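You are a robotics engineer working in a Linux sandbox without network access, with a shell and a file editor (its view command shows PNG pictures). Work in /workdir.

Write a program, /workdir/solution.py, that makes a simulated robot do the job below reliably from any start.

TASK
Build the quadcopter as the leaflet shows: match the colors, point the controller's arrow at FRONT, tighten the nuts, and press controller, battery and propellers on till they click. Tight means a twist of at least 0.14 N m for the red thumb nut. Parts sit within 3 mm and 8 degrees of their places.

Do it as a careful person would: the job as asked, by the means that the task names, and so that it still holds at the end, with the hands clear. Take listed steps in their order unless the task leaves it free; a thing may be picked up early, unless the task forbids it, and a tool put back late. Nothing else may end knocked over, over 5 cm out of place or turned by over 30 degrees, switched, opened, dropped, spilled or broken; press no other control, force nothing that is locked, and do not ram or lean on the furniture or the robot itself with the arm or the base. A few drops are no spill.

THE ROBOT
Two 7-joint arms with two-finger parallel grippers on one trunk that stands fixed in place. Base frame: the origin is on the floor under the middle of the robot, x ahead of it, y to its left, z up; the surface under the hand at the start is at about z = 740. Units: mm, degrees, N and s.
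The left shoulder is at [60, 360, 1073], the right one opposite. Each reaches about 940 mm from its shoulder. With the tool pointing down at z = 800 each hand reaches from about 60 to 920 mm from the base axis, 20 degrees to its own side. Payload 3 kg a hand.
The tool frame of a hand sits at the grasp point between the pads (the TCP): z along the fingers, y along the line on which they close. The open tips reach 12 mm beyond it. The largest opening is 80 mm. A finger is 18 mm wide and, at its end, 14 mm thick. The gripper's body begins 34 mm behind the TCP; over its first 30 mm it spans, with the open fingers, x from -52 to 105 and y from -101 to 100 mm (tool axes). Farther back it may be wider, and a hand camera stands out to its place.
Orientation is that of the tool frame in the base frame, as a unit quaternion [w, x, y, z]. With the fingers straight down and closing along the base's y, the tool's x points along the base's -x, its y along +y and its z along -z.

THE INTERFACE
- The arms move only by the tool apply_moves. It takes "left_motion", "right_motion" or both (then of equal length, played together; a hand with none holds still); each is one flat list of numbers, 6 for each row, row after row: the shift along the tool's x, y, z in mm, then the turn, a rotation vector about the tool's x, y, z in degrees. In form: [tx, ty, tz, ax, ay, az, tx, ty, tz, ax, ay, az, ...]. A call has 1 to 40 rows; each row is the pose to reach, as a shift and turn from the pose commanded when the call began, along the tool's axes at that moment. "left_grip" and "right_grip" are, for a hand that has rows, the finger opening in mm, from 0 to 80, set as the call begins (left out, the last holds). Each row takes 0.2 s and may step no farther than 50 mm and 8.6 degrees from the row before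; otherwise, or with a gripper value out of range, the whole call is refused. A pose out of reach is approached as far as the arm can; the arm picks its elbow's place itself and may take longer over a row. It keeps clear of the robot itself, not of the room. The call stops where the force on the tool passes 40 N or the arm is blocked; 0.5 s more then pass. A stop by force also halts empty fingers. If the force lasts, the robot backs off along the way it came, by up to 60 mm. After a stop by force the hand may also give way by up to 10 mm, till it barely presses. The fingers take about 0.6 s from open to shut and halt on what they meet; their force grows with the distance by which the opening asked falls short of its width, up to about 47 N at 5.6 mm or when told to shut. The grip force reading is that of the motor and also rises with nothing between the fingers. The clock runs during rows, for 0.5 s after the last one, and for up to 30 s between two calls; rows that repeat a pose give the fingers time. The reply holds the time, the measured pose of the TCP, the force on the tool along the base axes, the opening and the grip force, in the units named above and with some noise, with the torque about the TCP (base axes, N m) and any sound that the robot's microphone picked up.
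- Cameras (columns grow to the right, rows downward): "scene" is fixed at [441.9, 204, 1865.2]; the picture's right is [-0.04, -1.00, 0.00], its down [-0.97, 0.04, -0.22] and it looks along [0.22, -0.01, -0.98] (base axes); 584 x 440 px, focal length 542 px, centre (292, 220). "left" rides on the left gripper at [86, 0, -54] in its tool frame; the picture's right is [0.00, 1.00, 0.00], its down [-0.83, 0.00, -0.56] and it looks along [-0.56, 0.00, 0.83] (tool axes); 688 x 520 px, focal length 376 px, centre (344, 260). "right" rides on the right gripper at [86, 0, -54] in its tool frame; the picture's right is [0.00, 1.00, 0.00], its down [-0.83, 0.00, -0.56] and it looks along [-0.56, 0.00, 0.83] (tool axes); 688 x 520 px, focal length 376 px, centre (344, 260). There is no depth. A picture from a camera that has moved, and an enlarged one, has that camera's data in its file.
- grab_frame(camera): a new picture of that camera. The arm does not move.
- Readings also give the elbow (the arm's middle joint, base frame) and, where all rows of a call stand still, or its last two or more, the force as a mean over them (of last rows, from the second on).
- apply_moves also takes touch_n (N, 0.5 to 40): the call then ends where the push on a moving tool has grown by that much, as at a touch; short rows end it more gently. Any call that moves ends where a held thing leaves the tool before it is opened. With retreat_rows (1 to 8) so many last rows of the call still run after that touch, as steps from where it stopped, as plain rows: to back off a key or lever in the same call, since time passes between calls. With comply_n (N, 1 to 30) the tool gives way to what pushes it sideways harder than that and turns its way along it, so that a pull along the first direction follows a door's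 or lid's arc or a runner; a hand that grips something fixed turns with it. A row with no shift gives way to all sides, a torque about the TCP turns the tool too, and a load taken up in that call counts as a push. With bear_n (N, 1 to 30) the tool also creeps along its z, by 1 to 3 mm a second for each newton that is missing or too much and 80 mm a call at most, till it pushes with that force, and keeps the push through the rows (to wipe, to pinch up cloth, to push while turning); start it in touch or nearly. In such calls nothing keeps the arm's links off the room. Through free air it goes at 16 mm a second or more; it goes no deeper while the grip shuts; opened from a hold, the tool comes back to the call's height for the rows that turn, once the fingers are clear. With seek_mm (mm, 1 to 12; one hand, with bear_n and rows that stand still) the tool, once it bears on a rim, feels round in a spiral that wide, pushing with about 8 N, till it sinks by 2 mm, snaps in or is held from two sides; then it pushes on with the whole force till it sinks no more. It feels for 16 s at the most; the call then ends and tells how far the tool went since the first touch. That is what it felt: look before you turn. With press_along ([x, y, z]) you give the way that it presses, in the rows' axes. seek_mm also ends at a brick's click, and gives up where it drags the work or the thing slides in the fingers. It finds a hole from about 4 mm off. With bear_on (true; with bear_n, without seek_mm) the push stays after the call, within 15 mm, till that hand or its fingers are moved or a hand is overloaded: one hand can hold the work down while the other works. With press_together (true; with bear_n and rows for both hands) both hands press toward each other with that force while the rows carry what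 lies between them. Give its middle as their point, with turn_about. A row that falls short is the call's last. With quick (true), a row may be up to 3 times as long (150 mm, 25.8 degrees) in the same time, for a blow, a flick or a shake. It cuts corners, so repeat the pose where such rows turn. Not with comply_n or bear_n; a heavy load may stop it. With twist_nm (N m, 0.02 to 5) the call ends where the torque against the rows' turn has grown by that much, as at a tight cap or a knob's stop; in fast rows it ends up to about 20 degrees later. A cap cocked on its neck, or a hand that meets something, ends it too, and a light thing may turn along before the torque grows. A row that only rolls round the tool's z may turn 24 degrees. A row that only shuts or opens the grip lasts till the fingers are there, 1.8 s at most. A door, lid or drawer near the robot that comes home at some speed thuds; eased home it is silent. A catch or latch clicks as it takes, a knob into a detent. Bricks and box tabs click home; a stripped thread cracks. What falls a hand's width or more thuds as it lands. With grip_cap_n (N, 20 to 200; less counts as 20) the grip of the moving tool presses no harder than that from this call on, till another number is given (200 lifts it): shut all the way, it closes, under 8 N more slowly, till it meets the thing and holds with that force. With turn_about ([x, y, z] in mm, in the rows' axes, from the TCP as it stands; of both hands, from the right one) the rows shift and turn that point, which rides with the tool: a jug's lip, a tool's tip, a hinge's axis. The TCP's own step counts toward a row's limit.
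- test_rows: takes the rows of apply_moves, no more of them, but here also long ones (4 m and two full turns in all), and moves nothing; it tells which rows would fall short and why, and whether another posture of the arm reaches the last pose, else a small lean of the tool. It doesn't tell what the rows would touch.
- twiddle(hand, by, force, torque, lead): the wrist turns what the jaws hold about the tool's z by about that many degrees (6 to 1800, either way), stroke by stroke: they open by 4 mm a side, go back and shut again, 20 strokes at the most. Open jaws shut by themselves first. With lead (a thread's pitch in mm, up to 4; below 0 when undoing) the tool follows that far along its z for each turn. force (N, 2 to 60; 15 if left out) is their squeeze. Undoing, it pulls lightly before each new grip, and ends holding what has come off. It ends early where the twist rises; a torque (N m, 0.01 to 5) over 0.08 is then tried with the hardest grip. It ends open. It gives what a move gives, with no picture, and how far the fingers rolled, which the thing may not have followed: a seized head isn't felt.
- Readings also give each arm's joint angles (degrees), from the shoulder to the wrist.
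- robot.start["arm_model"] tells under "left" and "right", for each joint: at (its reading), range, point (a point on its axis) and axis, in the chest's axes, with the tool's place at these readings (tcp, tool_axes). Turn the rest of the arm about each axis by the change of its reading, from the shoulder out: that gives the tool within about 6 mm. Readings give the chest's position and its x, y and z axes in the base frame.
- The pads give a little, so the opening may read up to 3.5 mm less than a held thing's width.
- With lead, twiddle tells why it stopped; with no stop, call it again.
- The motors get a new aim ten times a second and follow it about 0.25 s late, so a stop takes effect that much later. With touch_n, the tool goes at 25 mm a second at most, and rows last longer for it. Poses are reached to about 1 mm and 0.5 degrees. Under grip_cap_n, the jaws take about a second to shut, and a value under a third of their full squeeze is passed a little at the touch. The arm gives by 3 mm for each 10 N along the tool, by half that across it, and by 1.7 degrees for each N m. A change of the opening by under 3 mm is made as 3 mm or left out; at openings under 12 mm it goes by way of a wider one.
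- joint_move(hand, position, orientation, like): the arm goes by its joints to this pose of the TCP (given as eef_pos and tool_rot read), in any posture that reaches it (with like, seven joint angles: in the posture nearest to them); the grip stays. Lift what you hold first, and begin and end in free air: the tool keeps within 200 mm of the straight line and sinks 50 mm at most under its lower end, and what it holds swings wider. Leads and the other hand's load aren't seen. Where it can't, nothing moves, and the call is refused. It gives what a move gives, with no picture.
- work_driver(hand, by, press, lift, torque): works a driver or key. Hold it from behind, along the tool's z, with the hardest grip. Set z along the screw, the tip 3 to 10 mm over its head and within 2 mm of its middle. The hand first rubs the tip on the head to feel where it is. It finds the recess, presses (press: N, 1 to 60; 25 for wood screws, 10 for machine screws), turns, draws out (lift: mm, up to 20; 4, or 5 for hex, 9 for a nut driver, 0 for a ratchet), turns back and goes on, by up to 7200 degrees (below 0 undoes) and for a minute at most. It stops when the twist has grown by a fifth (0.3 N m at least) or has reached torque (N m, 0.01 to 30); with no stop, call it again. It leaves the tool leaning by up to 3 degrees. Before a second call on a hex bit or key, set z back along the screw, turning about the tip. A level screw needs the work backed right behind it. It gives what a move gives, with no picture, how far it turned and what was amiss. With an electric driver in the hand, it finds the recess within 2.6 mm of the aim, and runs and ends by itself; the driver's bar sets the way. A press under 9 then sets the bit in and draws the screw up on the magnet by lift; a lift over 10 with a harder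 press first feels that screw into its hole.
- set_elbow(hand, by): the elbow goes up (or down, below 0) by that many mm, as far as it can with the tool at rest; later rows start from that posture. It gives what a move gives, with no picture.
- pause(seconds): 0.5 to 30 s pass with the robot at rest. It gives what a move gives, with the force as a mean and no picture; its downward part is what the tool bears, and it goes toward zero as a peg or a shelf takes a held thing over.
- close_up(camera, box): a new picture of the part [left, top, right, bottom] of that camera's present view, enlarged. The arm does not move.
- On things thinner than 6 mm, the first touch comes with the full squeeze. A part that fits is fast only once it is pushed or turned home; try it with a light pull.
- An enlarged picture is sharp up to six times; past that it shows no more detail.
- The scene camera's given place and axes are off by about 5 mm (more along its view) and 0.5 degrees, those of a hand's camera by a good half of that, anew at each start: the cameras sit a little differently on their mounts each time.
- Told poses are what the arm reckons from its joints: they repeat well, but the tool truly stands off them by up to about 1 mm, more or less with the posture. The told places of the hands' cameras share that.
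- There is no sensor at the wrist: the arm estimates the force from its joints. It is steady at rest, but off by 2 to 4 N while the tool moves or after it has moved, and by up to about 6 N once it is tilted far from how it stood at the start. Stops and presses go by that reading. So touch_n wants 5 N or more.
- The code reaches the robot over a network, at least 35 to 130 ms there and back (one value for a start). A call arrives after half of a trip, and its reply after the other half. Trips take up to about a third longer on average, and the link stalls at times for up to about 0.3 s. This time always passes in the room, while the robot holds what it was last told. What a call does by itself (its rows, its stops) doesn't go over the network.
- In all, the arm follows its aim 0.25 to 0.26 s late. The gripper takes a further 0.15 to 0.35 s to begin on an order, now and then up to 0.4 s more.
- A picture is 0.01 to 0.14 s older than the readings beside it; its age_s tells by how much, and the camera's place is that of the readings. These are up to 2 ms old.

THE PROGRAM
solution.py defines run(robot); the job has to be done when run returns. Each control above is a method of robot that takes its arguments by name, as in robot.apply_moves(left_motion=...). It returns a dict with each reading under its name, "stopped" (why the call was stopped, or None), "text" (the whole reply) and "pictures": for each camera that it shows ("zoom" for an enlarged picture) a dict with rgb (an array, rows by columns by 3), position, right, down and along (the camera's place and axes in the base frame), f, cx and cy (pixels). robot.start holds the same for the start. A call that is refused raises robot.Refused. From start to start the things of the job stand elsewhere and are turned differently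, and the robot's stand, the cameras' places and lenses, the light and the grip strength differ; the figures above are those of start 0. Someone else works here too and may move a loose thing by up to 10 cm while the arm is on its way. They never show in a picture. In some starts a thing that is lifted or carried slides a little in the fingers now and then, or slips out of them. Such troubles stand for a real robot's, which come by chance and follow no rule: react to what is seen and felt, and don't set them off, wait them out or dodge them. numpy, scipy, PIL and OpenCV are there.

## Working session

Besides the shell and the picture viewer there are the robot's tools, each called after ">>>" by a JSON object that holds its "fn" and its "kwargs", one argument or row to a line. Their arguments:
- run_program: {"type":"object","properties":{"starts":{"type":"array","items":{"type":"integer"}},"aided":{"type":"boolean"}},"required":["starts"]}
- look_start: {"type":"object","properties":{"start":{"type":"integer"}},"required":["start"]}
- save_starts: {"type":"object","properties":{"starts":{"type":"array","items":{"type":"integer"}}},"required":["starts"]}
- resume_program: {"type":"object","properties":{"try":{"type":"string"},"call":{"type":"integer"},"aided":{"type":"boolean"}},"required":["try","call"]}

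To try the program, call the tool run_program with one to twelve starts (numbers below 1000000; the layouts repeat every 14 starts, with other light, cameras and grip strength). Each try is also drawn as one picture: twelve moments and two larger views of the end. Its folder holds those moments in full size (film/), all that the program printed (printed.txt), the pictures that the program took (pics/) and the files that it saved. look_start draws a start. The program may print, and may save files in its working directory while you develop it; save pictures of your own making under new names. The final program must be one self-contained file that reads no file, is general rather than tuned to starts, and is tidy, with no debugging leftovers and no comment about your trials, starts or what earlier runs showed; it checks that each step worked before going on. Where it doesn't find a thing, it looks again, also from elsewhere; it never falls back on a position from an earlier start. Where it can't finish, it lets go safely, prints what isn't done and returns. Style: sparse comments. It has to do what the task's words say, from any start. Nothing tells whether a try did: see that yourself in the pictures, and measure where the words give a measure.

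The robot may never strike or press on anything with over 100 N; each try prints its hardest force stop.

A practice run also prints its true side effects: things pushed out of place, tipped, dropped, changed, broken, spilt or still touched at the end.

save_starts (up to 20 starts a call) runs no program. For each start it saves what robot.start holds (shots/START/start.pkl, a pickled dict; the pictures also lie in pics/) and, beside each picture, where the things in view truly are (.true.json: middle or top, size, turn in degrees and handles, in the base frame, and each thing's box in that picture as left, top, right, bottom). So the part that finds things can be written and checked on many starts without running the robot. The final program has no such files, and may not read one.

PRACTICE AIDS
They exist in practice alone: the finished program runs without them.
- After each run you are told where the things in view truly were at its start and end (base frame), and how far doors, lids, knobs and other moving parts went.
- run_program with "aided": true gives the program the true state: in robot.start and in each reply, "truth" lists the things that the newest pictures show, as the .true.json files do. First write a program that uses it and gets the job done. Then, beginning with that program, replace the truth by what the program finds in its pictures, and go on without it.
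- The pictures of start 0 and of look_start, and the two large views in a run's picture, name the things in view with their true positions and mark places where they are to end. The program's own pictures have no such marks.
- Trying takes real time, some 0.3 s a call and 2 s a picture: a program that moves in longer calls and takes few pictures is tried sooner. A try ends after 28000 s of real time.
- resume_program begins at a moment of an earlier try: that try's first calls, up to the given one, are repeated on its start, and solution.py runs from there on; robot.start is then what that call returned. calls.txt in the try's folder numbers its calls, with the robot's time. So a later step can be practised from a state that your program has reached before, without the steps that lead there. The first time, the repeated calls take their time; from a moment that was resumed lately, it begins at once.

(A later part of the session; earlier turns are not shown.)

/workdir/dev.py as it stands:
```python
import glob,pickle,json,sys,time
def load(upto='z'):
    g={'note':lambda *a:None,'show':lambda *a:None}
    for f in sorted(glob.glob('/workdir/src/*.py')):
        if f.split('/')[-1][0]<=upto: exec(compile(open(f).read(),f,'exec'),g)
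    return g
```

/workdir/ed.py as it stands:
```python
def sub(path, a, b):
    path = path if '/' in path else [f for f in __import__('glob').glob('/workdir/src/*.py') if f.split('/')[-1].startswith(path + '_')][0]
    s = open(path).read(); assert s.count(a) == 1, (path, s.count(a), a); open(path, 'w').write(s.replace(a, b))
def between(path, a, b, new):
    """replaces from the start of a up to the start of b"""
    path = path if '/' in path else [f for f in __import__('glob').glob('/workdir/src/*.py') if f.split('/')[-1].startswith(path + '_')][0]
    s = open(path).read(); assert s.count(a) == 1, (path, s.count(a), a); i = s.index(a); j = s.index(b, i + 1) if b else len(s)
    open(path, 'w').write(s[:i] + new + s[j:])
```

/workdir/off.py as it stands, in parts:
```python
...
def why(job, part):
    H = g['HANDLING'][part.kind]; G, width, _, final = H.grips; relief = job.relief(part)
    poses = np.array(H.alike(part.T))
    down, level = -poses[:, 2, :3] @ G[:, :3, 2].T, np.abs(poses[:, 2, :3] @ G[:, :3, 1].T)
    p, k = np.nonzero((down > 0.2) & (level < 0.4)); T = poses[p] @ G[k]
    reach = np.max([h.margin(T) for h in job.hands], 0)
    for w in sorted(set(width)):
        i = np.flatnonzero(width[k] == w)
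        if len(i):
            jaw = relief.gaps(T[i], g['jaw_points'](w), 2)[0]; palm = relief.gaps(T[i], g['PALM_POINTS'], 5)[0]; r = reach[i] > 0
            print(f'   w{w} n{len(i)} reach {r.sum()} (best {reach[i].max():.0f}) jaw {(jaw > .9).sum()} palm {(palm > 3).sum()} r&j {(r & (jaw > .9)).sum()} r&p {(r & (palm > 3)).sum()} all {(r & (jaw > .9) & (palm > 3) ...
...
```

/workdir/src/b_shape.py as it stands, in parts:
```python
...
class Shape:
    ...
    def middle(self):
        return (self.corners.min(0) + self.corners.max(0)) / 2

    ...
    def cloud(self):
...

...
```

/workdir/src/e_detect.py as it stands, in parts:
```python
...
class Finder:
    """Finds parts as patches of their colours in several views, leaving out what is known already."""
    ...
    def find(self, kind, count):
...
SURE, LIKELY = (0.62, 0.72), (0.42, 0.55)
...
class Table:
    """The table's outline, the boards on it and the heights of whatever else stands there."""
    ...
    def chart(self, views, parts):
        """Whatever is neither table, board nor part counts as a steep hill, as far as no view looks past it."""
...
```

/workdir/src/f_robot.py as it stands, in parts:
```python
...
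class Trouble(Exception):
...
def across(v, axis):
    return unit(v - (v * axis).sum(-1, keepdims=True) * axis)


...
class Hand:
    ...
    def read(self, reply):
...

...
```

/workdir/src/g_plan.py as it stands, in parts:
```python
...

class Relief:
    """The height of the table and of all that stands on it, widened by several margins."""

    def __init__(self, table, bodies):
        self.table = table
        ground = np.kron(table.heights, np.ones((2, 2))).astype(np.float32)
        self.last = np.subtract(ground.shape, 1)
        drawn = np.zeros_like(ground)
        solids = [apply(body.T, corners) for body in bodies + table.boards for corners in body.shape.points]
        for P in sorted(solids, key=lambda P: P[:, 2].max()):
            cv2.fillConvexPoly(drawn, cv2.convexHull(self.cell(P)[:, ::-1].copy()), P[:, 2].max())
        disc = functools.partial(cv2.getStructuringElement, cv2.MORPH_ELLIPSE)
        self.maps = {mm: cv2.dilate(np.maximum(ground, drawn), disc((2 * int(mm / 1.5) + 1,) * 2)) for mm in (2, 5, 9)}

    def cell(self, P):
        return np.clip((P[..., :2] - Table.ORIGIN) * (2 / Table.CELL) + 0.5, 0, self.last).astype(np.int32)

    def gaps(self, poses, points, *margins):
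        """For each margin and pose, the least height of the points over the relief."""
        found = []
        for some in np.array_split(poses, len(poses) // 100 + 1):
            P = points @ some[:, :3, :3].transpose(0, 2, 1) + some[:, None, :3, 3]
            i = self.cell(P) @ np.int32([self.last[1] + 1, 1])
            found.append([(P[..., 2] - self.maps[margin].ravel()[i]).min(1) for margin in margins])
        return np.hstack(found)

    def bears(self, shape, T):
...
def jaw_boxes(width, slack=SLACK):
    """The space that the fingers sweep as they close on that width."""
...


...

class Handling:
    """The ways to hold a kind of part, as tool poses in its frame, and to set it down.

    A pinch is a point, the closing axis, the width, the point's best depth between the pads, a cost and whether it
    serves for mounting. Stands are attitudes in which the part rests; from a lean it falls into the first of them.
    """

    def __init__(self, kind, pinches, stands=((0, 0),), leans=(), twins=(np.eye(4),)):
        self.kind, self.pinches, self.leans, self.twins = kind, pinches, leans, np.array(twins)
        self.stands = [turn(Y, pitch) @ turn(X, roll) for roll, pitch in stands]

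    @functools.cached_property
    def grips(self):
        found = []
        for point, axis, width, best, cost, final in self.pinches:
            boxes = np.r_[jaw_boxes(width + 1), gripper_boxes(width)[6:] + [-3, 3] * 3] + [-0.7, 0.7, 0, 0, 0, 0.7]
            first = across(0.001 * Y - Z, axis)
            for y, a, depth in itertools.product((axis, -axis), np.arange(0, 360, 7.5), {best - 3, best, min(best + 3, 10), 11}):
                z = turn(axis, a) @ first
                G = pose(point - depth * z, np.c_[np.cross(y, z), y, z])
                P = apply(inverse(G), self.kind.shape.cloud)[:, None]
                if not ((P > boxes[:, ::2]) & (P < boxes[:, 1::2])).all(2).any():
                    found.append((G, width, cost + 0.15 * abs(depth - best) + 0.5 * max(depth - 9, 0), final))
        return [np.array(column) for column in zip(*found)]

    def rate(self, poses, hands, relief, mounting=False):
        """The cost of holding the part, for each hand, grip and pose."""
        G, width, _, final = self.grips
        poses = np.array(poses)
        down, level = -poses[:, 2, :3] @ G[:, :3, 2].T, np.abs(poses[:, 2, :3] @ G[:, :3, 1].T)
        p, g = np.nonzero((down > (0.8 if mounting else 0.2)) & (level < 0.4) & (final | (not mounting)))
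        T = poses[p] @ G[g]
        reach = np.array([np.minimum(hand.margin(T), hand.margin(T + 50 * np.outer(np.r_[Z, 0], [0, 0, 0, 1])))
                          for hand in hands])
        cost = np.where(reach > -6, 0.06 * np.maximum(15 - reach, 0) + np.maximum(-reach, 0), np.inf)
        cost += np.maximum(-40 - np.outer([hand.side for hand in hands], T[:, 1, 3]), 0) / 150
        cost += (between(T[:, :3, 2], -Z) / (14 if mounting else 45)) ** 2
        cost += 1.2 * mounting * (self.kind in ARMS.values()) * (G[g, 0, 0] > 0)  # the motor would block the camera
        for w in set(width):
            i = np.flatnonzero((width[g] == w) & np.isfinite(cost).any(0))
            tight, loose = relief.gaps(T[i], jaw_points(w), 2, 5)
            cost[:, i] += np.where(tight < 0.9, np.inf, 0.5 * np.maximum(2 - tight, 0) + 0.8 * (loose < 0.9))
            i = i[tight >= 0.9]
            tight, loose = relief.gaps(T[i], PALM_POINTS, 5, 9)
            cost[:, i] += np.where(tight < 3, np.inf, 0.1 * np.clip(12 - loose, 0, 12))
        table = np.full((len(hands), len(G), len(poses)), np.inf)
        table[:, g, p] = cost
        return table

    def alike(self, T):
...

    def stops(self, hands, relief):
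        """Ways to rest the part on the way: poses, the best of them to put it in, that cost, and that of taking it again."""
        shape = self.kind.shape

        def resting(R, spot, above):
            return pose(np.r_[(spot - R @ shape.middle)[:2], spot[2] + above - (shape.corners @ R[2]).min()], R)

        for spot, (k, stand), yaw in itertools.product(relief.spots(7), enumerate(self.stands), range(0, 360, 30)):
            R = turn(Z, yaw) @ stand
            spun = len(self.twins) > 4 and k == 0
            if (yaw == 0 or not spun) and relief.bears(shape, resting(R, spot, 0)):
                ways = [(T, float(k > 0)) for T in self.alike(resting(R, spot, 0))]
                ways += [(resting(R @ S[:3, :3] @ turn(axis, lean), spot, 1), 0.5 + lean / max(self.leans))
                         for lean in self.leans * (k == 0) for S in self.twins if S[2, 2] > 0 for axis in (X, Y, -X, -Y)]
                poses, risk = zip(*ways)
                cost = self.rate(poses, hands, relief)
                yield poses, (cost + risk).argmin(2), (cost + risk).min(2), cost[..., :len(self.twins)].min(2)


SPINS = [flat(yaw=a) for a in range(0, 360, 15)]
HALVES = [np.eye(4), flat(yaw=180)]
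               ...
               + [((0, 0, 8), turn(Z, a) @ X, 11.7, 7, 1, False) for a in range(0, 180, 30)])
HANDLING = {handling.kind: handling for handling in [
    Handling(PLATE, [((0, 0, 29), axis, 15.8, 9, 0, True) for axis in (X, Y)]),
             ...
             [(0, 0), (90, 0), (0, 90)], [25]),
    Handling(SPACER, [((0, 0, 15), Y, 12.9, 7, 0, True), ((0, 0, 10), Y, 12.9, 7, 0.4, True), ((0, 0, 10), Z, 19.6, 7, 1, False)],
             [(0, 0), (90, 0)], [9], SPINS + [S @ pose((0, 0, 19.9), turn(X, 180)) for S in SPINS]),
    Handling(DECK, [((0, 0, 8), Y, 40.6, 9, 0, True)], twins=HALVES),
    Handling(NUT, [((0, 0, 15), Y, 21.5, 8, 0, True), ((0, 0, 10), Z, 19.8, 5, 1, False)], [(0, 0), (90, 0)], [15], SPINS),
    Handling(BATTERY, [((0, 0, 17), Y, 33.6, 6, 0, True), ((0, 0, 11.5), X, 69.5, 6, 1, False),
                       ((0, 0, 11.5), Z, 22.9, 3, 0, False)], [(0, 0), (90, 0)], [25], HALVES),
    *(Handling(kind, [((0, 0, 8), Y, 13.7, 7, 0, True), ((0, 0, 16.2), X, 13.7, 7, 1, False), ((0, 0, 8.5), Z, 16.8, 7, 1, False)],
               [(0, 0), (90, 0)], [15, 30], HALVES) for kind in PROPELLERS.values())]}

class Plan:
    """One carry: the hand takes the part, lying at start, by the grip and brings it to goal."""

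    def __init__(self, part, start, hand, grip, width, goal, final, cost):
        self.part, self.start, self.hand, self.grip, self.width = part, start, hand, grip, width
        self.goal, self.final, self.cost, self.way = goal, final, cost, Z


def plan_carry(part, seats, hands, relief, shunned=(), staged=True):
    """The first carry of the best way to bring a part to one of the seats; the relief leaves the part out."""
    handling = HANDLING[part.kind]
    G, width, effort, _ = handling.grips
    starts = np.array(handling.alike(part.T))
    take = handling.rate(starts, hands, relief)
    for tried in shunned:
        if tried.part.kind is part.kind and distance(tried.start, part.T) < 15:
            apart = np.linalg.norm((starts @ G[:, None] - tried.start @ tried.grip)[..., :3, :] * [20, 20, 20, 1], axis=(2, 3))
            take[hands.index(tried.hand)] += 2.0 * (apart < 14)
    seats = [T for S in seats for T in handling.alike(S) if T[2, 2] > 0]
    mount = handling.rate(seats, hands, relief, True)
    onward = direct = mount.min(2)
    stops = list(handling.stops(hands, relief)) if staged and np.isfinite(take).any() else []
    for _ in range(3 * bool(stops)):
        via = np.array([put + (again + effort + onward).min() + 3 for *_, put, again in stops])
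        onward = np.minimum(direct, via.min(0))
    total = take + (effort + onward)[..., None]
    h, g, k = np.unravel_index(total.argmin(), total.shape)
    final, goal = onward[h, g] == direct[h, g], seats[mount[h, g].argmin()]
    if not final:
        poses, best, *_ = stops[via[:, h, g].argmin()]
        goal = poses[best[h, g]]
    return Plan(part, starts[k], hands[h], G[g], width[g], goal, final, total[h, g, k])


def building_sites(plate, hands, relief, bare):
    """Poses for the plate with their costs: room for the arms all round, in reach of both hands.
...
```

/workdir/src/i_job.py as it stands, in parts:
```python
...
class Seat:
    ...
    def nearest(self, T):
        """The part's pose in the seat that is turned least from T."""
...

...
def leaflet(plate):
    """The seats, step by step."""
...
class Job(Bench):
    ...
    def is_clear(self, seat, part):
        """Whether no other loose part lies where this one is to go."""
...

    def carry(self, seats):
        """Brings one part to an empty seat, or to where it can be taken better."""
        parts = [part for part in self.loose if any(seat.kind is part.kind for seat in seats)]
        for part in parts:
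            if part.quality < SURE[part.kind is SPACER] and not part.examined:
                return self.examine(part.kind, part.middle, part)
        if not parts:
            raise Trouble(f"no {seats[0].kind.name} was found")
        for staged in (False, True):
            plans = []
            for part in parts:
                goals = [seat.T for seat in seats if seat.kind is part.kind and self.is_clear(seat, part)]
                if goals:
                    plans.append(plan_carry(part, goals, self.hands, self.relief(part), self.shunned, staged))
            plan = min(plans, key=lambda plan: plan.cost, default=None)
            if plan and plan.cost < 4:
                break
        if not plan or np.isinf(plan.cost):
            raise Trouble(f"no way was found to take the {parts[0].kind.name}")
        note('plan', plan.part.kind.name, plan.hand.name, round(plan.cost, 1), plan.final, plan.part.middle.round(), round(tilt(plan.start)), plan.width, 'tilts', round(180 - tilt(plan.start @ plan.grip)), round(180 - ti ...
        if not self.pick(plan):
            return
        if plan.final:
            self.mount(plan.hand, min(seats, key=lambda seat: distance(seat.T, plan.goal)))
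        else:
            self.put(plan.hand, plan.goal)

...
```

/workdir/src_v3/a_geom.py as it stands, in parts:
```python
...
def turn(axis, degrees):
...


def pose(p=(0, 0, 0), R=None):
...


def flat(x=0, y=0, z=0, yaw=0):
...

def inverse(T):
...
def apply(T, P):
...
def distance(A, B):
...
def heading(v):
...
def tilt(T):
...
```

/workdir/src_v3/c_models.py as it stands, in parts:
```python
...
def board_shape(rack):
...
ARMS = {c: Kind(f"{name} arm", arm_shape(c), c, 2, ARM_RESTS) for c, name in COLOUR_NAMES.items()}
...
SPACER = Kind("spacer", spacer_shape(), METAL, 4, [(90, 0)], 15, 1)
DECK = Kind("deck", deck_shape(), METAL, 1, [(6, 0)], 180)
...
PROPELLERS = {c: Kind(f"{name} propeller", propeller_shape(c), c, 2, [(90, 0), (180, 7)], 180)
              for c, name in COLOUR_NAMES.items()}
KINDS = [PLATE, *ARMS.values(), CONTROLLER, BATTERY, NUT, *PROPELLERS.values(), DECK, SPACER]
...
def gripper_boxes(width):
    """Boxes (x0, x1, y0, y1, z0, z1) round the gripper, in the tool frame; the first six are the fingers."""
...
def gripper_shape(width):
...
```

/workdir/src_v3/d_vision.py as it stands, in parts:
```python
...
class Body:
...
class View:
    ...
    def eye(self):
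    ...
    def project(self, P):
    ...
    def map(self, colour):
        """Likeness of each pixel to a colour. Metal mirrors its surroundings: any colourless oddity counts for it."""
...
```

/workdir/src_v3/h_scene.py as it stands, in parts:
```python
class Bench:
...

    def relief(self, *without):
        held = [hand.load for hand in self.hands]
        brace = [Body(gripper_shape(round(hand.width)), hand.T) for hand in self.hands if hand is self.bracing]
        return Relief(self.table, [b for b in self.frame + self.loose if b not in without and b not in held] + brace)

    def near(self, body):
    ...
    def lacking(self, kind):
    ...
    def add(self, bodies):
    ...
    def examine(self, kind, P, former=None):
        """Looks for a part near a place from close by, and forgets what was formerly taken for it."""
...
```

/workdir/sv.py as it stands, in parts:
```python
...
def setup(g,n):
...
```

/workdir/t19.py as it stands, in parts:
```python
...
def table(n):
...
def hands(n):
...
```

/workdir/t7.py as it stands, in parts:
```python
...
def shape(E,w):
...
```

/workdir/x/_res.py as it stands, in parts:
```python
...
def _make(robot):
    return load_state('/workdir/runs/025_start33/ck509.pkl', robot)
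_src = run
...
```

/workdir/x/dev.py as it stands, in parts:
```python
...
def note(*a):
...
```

View /workdir/v/b.png

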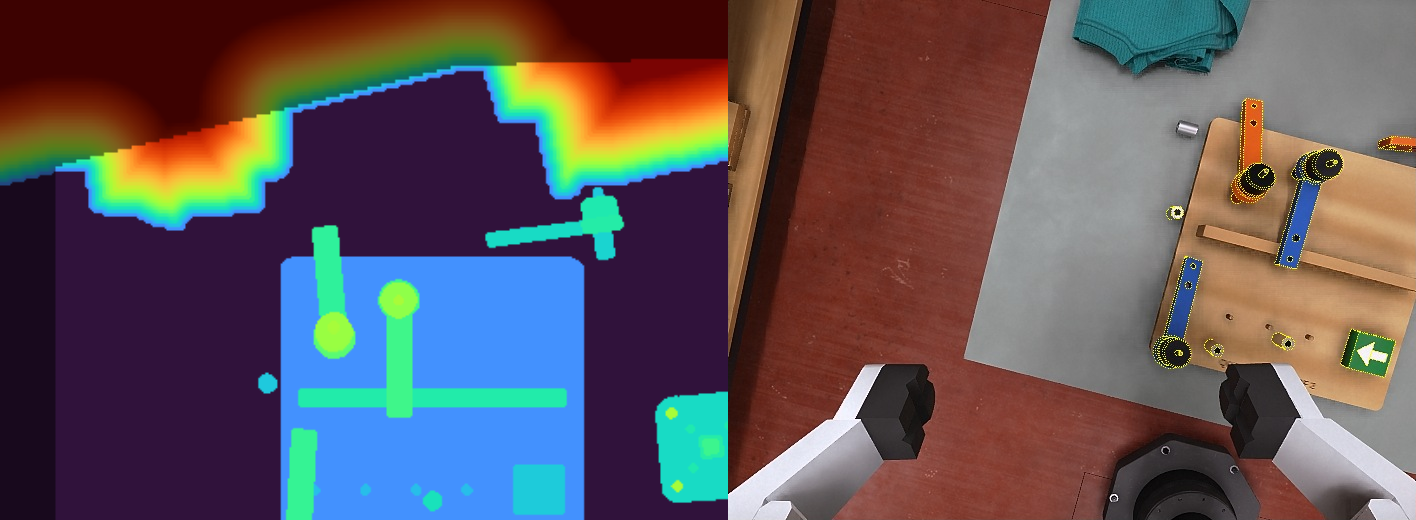

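```bash
cd /workdir && cat > t30.py <<'E'
"""all layouts: detect on saved survey, plan every part; prints only hard cases"""
import dev,sv,off,time,sys,pickle,os
g=off.g; globals().update({k:v for k,v in g.items() if not k.startswith('__')})
base=off.load('runs/025_start33',0)
for n in map(int,sys.argv[1:]):
    f=f'v/scene{n}.pkl'
    if not os.path.exists(f):
        V,tb=sv.setup(g,n); F=Finder(V,tb,[]); B=[b for k in KINDS for b in F.find(k,k.count)]
        tb.chart([v for v in V if v.tag=='survey'],B)
        pickle.dump(([(KINDS.index(b.kind),b.T,b.quality) for b in B],{k:v for k,v in tb.__dict__.items() if k!='boards'},[(b.T,len(b.shape.solids)>5) for b in tb.boards]),open(f,'wb'))
    B,d,boards=pickle.load(open(f,'rb'))
    tb=Table.__new__(Table); tb.__dict__.update(d); tb.boards=[Body(board_shape(r),T) for T,r in boards]
    job=base; job.table=tb; job.loose=[]; job.built=[]
    for k,T,q in B:
        b=Body(KINDS[k].shape,T,KINDS[k]); b.quality=q; job.add([b])
    arms=[b for b in job.loose if b.kind in ARMS.values()]
    places,cost=building_sites(job.plate,job.hands,job.relief(job.plate),job.relief(job.plate,*arms)); job.plate.T=places[cost.argmin()]
    out=[f'{n}: site {cost.min():.1f} lacking {[k.name for k in KINDS if job.lacking(k)]}']
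    for seats in leaflet(job.plate):
        for seat in seats:
            parts=[p for p in job.loose if p.kind is seat.kind]
            if not parts: continue
            plans=[plan_carry(p,[seat.T],job.hands,job.relief(p),(),False) for p in parts]
            if min(p.cost for p in plans)>4: plans=[plan_carry(p,[seat.T],job.hands,job.relief(p)) for p in parts]
            pl=min(plans,key=lambda p:p.cost); p=pl.part
            if pl.cost>9:
                print(n,p.kind.name,p.middle.round(),round(tilt(p.T)),f'cost {pl.cost:.1f} w{pl.width} tilt {180-tilt(pl.start@pl.grip):.0f}->{180-tilt(pl.goal@pl.grip):.0f} rest {tilt(pl.goal):.0f}',flush=True)
                if np.isinf(pl.cost): off.why(job,p)
            p.T=seat.T; job.loose.remove(p); job.built.append(p); seat.part=p
    print(*out,flush=True)
E
(python3 t30.py 0 1 2 3 4 5 6 > o1.txt 2>&1 & python3 t30.py 7 8 9 10 11 12 13 > o2.txt 2>&1; wait); cat o1.txt o2.txt
```

```text
Still running in the background as job /tmp/bash_jobs.1000/7cd2cd241c7e (pid 7091).
```

```bash
cd /workdir && cat o1.txt o2.txt
```

```text
0 orange arm [824. 307. 758.] 97 cost 12.2 w11.7 tilt 9->4 rest 97
0: site 0.8 lacking []
1: site 0.4 lacking []
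2: site 3.4 lacking []
3: site 0.4 lacking []
4 blue arm [581. 518. 757.] 98 cost 11.8 w7.8 tilt 26->20 rest 97
4: site 0.4 lacking []
5: site 0.4 lacking []
6 orange arm [750. 224. 752.] 96 cost 11.8 w27.6 tilt 4->4 rest 97
6: site 1.4 lacking []
7 orange arm [805.  31. 753.] 98 cost 11.8 w7.8 tilt 20->20 rest 97
7 orange propeller [ 790. -408.  754.] 90 cost inf w13.7 tilt 90->0 rest 0
   w13.7 n124 reach 58 (best 39) jaw 0 palm 68 r&j 0 r&p 58 all 0; best jaw in reach -3.5
   w16.8 n244 reach 84 (best 33) jaw 0 palm 160 r&j 0 r&p 60 all 0; best jaw in reach -1.5
7: site 0.4 lacking []
8: site 3.9 lacking []
9 orange arm [921. 183. 754.] 89 cost 22.9 w11.7 tilt 38->31 rest 97
9 spacer [872. 441. 747.] 90 cost inf w12.9 tilt 90->0 rest 0
   w12.9 n4032 reach 164 (best 3) jaw 128 palm 6 r&j 0 r&p 0 all 0; best jaw in reach 0.6
   w19.6 n8064 reach 1152 (best 18) jaw 0 palm 1728 r&j 0 r&p 864 all 0; best jaw in reach -5.2
9 blue propeller [ 787. -446.  755.] 88 cost 13.7 w16.8 tilt 2->0 rest 90
9: site 2.5 lacking []
10 orange arm [801.  99. 753.] 97 cost 14.3 w11.7 tilt 16->16 rest 97
10: site 2.6 lacking []
11 orange arm [828. 499. 759.] 103 cost 13.3 w7.8 tilt 13->8 rest 97
11 blue propeller [ 840. -387.  755.] 89 cost 16.0 w13.7 tilt 2->0 rest 90
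11: site 2.5 lacking []
12 orange arm [766. 483. 760.] 96 cost 12.0 w7.8 tilt 11->13 rest 97
12 orange arm [692. 214. 757.] 96 cost 13.1 w7.8 tilt 11->8 rest 97
12 spacer [712. 424. 758.] 0 cost inf w12.9 tilt 0->0 rest 0
   w12.9 n16128 reach 9240 (best 61) jaw 4 palm 7976 r&j 0 r&p 6478 all 0; best jaw in reach -5.8
12: site 0.4 lacking []
13 orange arm [839. 233. 756.] 124 cost 12.7 w11.7 tilt 8->31 rest 97
13: site 0.4 lacking []
```

```bash
cd /workdir && cat > t31.py <<'E'
import dev,sv,off
g=off.g; globals().update({k:v for k,v in g.items() if not k.startswith('__')})
ims=[]
for n,P in [(7,(790,-408,754)),(12,(712,424,758)),(9,(872,441,747)),(11,(840,-387,755))]:
    V,tb=sv.setup(g,n); col=[]
    for v in nearest(V,np.array(P,float),2):
        r=int(60*v.f/np.linalg.norm(v.eye-P)); x,y=np.clip(v.project(P),r,v.size-r).astype(int)
        col.append(cv2.resize(sv.bgr(v.rgb[y-r:y+r,x-r:x+r]*.9),(340,340),interpolation=cv2.INTER_CUBIC))
    ims.append(np.vstack(col))
    print(n,[(b.T[:3,3].round(),round(heading(b.T[:,0]),1)) for b in tb.boards])
cv2.imwrite('v/a.png',np.hstack(ims))
E
python3 t31.py
```

```text
7 [(array([722., 232., 739.]), -2.5), (array([ 727., -394.,  740.]), 2.7)]
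12 [(array([714., 335., 740.]), 0.0), (array([ 729., -288.,  740.]), 2.1)]
9 [(array([ 736., -336.,  740.]), -3.6), (array([764., 289., 741.]), 0.1)]
11 [(array([ 748., -284.,  740.]), 1.9), (array([764., 335., 740.]), 0.0)]
```

View /workdir/v/a.png

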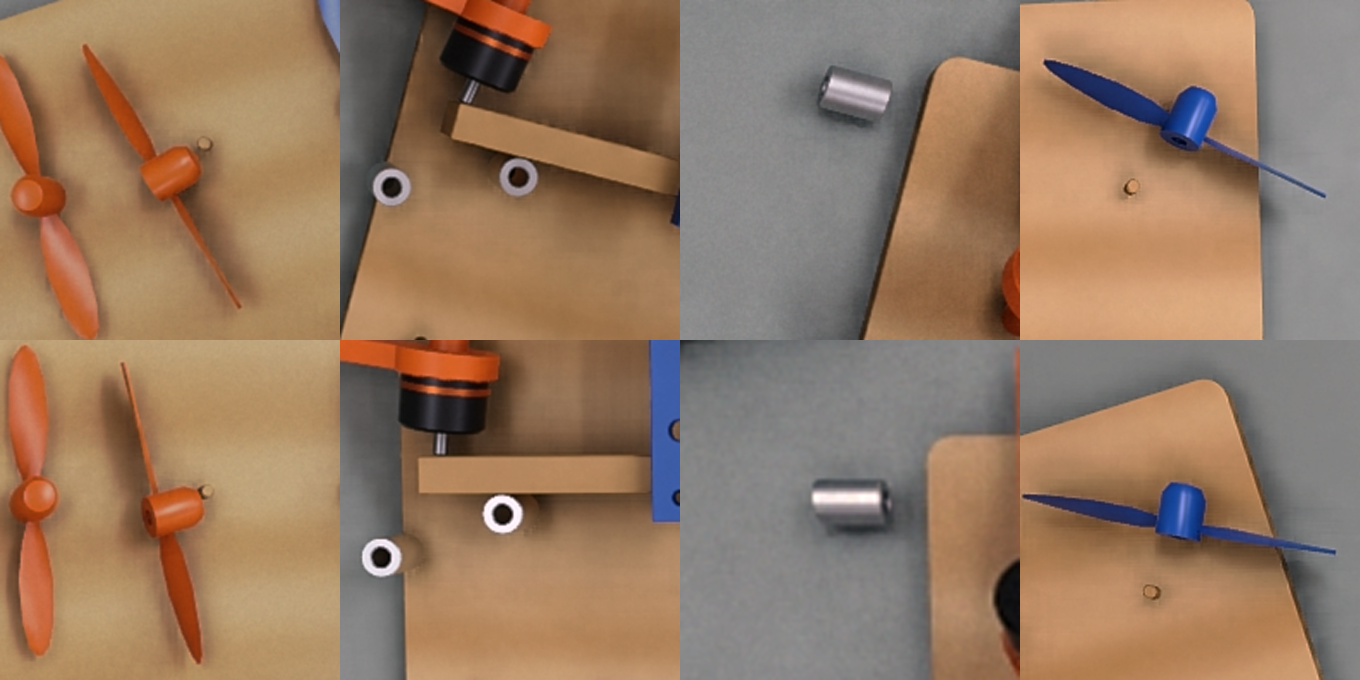

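```bash
cd /workdir && python3 - <<'E'
from ed import *
between('g', '''class Relief:''', '''    def cell(self, P):''', '''class Relief:
    """The height of the table and of all that stands on it, widened by several margins.

    A bold relief leaves nothing to spare, and takes the things of unknown height to be low.
    """

    def __init__(self, table, bodies, bold=False):
        self.table, self.bold = table, bold
        ground = np.kron(table.z + (table.heights - table.z) / (1 + 2 * bold), np.ones((2, 2))).astype(np.float32)
        self.last = np.subtract(ground.shape, 1)
        drawn = np.zeros_like(ground)
        solids = [apply(body.T, corners) for body in bodies + table.boards for corners in body.shape.points]
        for P in sorted(solids, key=lambda P: P[:, 2].max()):
            cv2.fillConvexPoly(drawn, cv2.convexHull(self.cell(P)[:, ::-1].copy()), P[:, 2].max())
        disc = functools.partial(cv2.getStructuringElement, cv2.MORPH_ELLIPSE)
        self.maps = {mm: cv2.dilate(np.maximum(ground, drawn) - 1.2 * bold, disc((2 * int(mm / 1.5 - bold) + 1,) * 2))
                     for mm in (2, 5, 9)}

''')
between('g', '''class Handling:''', '''        T = poses[p] @ G[g]''', '''class Handling:
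    """The ways to hold a kind of part, as tool poses in its frame, and to set it down.

    A pinch is a point, the closing axis, the width, the point's best depth between the pads, a cost and whether it
    serves for mounting. Stands are attitudes in which the part rests; from a lean it falls into the first of them.
    """

    def __init__(self, kind, pinches, stands=((0, 0),), leans=(), twins=(np.eye(4),)):
        self.kind, self.pinches, self.leans, self.twins = kind, pinches, leans, np.array(twins)
        self.stands = [turn(Y, pitch) @ turn(X, roll) for roll, pitch in stands]

    @functools.cached_property
    def grips(self):
        """Poses, widths, costs, whether they serve for mounting, and whether the part sits well within the pads."""
        found = []
        for point, axis, width, best, cost, final in self.pinches:
            boxes = np.r_[jaw_boxes(width + 1), gripper_boxes(width)[6:] + [-3, 3] * 3] + [-0.7, 0.7, 0, 0, 0, 0.7]
            first = across(0.001 * Y - Z, axis)
            depths = {best - 3, best, min(best + 3, 10), 11} if best < 11 else {best}
            asides = (0, -5.5, 5.5) if self.kind.period < 360 and width < 22 else (0,)
            for y, a, depth, aside in itertools.product((axis, -axis), np.arange(0, 360, 7.5), depths, asides):
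                z = turn(axis, a) @ first
                G = pose(point, np.c_[np.cross(y, z), y, z]) @ pose((aside, 0, -depth))
                P = apply(inverse(G), self.kind.shape.cloud)[:, None]
                if not ((P > boxes[:, ::2]) & (P < boxes[:, 1::2])).all(2).any():
                    effort = cost + 0.15 * abs(depth - best) + 0.5 * max(depth - 9, 0) + 0.3 * abs(aside)
                    found.append((G, width, effort, final, depth < 12 and not aside))
        return [np.array(column) for column in zip(*found)]

    def rate(self, poses, hands, relief, usable, mounting=False):
        """The cost of holding the part, for each hand, grip and pose."""
        G, width, _, final, _ = self.grips
        poses = np.array(poses)
        down, level = -poses[:, 2, :3] @ G[:, :3, 2].T, np.abs(poses[:, 2, :3] @ G[:, :3, 1].T)
        p, g = np.nonzero((down > (0.8 if mounting else 0.2)) & (level < 0.4) & usable & (final | (not mounting)))
''')
sub('g', 'def stops(self, hands, relief):', 'def stops(self, hands, relief, usable):')
sub('g', 'cost = self.rate(poses, hands, relief)', 'cost = self.rate(poses, hands, relief, usable)')
between('g', '''    Handling(SPACER, ''', '''    Handling(DECK''', '''    Handling(SPACER, [((0, 0, 15), Y, 12.9, 7, 0, True), ((0, 0, 10), Y, 12.9, 7, 0.4, True),
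                      ((0, 0, 10), Z, 19.6, 7, 1, False), ((0, 0, 10), Z, 19.6, 14, 1, False)],
             [(0, 0), (90, 0)], [9], SPINS + [S @ pose((0, 0, 19.9), turn(X, 180)) for S in SPINS]),
''')
between('g', '''    *(Handling(kind, [((0, 0, 8), Y, 13.7''', '''class Plan:''', '''    *(Handling(kind, PROPELLER_PINCHES, [(0, 0), (90, 0)], [15, 30], HALVES) for kind in PROPELLERS.values())]}


''')
sub('g', '''HANDLING = {''', '''PROPELLER_PINCHES = [((0, 0, 8), Y, 13.7, 7, 0, True), ((0, 0, 16.2), X, 13.7, 7, 1, False),
                     ((0, 0, 8.5), Z, 16.8, 7, 1, False), ((0, 0, 8.5), Z, 16.8, 14, 1, False)]
HANDLING = {''')
between('g', '''def plan_carry(''', '''    total = take + ''', '''def plan_carry(part, seats, hands, here, there, shunned=(), staged=True):
    """The first carry of the best way to bring a part to one of the seats or, with none, out of the way.

    The reliefs for taking it and for setting it down leave the part out.
    """
    handling = HANDLING[part.kind]
    G, width, effort, _, firm = handling.grips
    spins = (0, 5, 10) if here.bold and part.kind.period < 90 else (0,)
    starts = np.array([T for a in spins for T in handling.alike(part.T @ flat(yaw=a))])
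    take = handling.rate(starts, hands, here, firm | here.bold) + 4 * here.bold
    for tried in shunned:
        if tried.part.kind is part.kind and distance(tried.start, part.T) < 15:
            apart = np.linalg.norm((starts @ G[:, None] - tried.start @ tried.grip)[..., :3, :] * [20, 20, 20, 1], axis=(2, 3))
            take[hands.index(tried.hand)] += 2.0 * (apart < 14)
    usable = firm | np.isfinite(take).any((0, 2))
    goals = [T for S in seats or [part.T] for T in handling.alike(S) if T[2, 2] > 0 or not seats]
    mount = handling.rate(goals, hands, there, usable & bool(seats), True)
    direct = mount.min(2)
    onward = direct if seats else np.zeros_like(direct)
    stops = list(handling.stops(hands, there, usable)) if staged and np.isfinite(take).any() else []
    for _ in range((3 if seats else 1) * bool(stops)):
        via = np.array([put + (again + effort + onward).min() + 3 for *_, put, again in stops])
        onward = via.min(0) if not seats else np.minimum(direct, via.min(0))
    onward = onward if stops else direct
''')
sub('g', 'final, goal = onward[h, g] == direct[h, g], seats[mount[h, g].argmin()]', 'final, goal = onward[h, g] == direct[h, g], goals[mount[h, g].argmin()]')
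sub('g', '''        G, width, effort, _ = handling.grips
        cost = handling.rate([arm.T], hands, relief)[..., 0] + effort
        for h, g in np.argwhere(np.isfinite(cost) & (width > 25)):''', '''        G, width, effort, *_ = handling.grips
        cost = handling.rate([arm.T], hands, relief, width > 25)[..., 0] + effort
        for h, g in np.argwhere(np.isfinite(cost)):''')
sub('h', '''    def relief(self, *without):
        held = [hand.load for hand in self.hands]
        brace = [Body(gripper_shape(round(hand.width)), hand.T) for hand in self.hands if hand is self.bracing]
        return Relief(self.table, [b for b in self.frame + self.loose if b not in without and b not in held] + brace)
''', '''    def relief(self, *without, extra=(), bold=False):
        without += tuple(hand.load for hand in self.hands)
        brace = [Body(gripper_shape(round(hand.width)), hand.T) for hand in self.hands if hand is self.bracing]
        return Relief(self.table, [body for body in [*self.frame, *self.loose, *brace, *extra] if body not in without], bold)
''')
between('i', '''    def carry(self, seats):''', '''        note('plan\'''', '''    def choose(self, parts, seats):
        """The best plan for one of the parts: straight to a seat, by way of stops, or with no room to spare."""
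        plans = []
        for staged, bold, enough in [(False, False, 4), (True, False, 20), (True, True, 0)]:
            for part in parts:
                goals = [seat.T for seat in seats if seat.kind is part.kind and self.is_clear(seat, part)]
                if goals:
                    here, there = self.relief(part, bold=bold), self.relief(part)
                    plans.append(plan_carry(part, goals, self.hands, here, there, self.shunned, staged))
            if any(plan.cost < enough for plan in plans):
                break
        return min((plan for plan in plans if np.isfinite(plan.cost)), key=lambda plan: plan.cost, default=None)

    def clearing(self, parts, seats):
        """A plan to take away a loose part that lies close to these parts or seats."""
        ghosts = [Body(seat.kind.shape, seat.T) for seat in self.steps[0] + seats]
        wanted = np.concatenate([body.cloud[::9] for body in parts + ghosts[4:]])
        gaps = {body: np.linalg.norm(wanted[:, None] - body.cloud[::9], axis=2).min() for body in self.loose if body not in parts}
        for body, bold in itertools.product(sorted(gaps, key=gaps.get), (False, True)):
            if gaps[body] < 30:
                here, there = self.relief(body, bold=bold), self.relief(extra=ghosts)
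                plan = plan_carry(body, [], self.hands, here, there, self.shunned)
                if np.isfinite(plan.cost):
                    return plan

    def carry(self, seats):
        """Brings one part to an empty seat, or to where it can be taken better."""
        parts = [part for part in self.loose if any(seat.kind is part.kind for seat in seats)]
        for part in parts:
            if part.quality < SURE[part.kind is SPACER] and not part.examined:
                return self.examine(part.kind, part.middle, part)
        if not parts:
            raise Trouble(f"no {seats[0].kind.name} was found")
        plan = self.choose(parts, seats) or self.clearing(parts, seats)
        if not plan:
            raise Trouble(f"no way was found to take the {parts[0].kind.name}")
''')
sub('i', '''plan = plan_carry(self.plate, goals, self.hands, self.relief(self.plate), self.shunned, False)''', '''relief = self.relief(self.plate)
        plan = plan_carry(self.plate, goals, self.hands, relief, relief, self.shunned, False)''')
E
sed -i 's/G, width, _, final = H.grips/G, width, _, final, _ = H.grips/' off.py
python3 - <<'E'
s=open('/workdir/t30.py').read()
a=s.index("            plans=[plan_carry(p"); b=s.index("            p.T=seat.T")
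s=s[:a]+'''            t=time.time(); job.steps=steps; pl=job.choose(parts,[seat]); p=pl.part if pl else parts[0]
            if not pl: print(n,p.kind.name,p.middle.round(),'NONE'); off.why(job,p); c=job.clearing(parts,[seat]); print(c and (c.part.kind.name,c.cost,c.goal[:3,3]))
            elif pl.cost>4:
                G=inverse(pl.grip)
                print(n,p.kind.name,p.middle.round(),round(tilt(p.T)),f'cost {pl.cost:.1f} w{pl.width} tilt {180-tilt(pl.start@pl.grip):.0f}->{180-tilt(pl.goal@pl.grip):.0f} rest {tilt(pl.goal):.0f}',apply(G,p.shape.middle).round(1),f'{time.time()-t:.0f}s',flush=True)
'''+s[b:]
s=s.replace("for seats in leaflet(job.plate):","steps=leaflet(job.plate)\n    for seats in steps:")
open('/workdir/t30.py','w').write(s)
E
(python3 t30.py 7 12 > o1.txt 2>&1 & python3 t30.py 9 11 8 > o2.txt 2>&1; wait); cat o1.txt o2.txt
```

```text
7 orange arm [805.  31. 753.] 98 cost 11.8 w7.8 tilt 20->20 rest 97 [-11.   -1.6   3.1] 6s
7 orange propeller [ 790. -408.  754.] 90 cost 20.4 w16.8 tilt 8->8 rest 90 [ 0.  0. 14.] 10s
7: site 0.4 lacking []
12 orange arm [766. 483. 760.] 96 cost 12.0 w7.8 tilt 11->13 rest 97 [11.  -1.6  8.9] 13s
12 orange arm [692. 214. 757.] 96 cost 13.1 w7.8 tilt 11->8 rest 97 [11.3 -1.6 10.5] 7s
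12 spacer [712. 424. 758.] 0 cost 6.5 w12.9 tilt 0->0 rest 0 [-5.5  0.  12.1] 33s
12: site 0.4 lacking []
9 orange arm [921. 183. 754.] 89 cost 22.9 w11.7 tilt 38->31 rest 97 [ 17.1 -41.4  24.2] 11s
9 spacer [872. 441. 747.] 90 cost 20.4 w12.9 tilt 11->0 rest 90 [-5.1  0.  11. ] 28s
9 blue propeller [ 809. -253.  756.] 0 cost 5.1 w13.7 tilt 15->15 rest 0 [0.1 0.  9.5] 18s
9 blue propeller [ 787. -446.  755.] 88 cost 13.7 w16.8 tilt 2->0 rest 90 [0. 0. 7.] 8s
9: site 2.5 lacking []
11 orange arm [828. 499. 759.] 103 cost 13.3 w7.8 tilt 13->8 rest 97 [-11.3   1.6   7.5] 5s
11 blue propeller [ 813. -195.  756.] 0 cost 5.9 w13.7 tilt 15->15 rest 0 [0.1 0.  9.5] 16s
11 blue propeller [ 840. -387.  755.] 89 cost 16.0 w13.7 tilt 2->0 rest 90 [-7.7  0.   7. ] 8s
11: site 2.5 lacking []
8 blue arm [877. 564. 763.] 10 cost 4.5 w27.6 tilt 25->26 rest 14 [-5.1 41.4 17.4] 5s
8 blue propeller [ 841. -253.  756.] 0 cost 7.9 w13.7 tilt 7->8 rest 0 [0.1 0.  6.5] 15s
8: site 3.9 lacking []
```

```bash
cd /workdir && ls && wc -l src/*.py && ls x runs
```

```text
base0.py
build.py
dev.py
dev.txt
ed.py
fing0.pkl
fing1.pkl
models0.py
mont.py
mounts.pkl
mounts2.pkl
o1.txt
o2.txt
off.py
pics
res.py
runs
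shots
solution.py
src
src_v1
src_v2
src_v3
start0
sv.py
t1.py
t10.py
t11.py
t12.py
t13.py
t14.py
t15.py
t16.py
t17.py
t18.py
t19.py
t2.py
t20.py
t22.py
t23.py
t24.py
t25.py
t26.py
t27.py
t28.py
t29.py
t2b.py
t3.py
t30.py
t31.py
t4.py
t5.py
t6.py
t7.py
t8.py
t9.py
tab.py
v
x
    83 src/a_geom.py
   136 src/b_shape.py
   166 src/c_models.py
   256 src/d_vision.py
   320 src/e_detect.py
   231 src/f_robot.py
   277 src/g_plan.py
   231 src/h_scene.py
   392 src/i_job.py
  2092 total
runs:
002_start1
003_start8
004_start0
005_start0
006_start1
006_start12
006_start5
007_start0
007_start1
007_start2
007_start3
007_start4
007_start5
007_start6
008_start10
008_start11
008_start12
008_start13
008_start7
008_start8
008_start9
009_start5
010_start5
011_start5
012_start5
013_start5
014_start5
015_start5
016_start5
017_start5
018_start5
019_start5
020_start14
020_start15
020_start16
020_start17
020_start18
020_start20
020_start21
020_start22
020_start24
020_start25
020_start26
020_start27
021_start28
021_start29
021_start32
021_start33
021_start34
021_start38
022_start5
023_start33
024_start33
025_start29
025_start33
025_start42
025_start45
025_start49
025_start50
025_start51
025_start53
026_start33

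x:
_res.py
all.py
arms.py
dev.py
e1.py
e2.py
e3.py
e4.py
full.py
kin.py
look.py
survey.py
```

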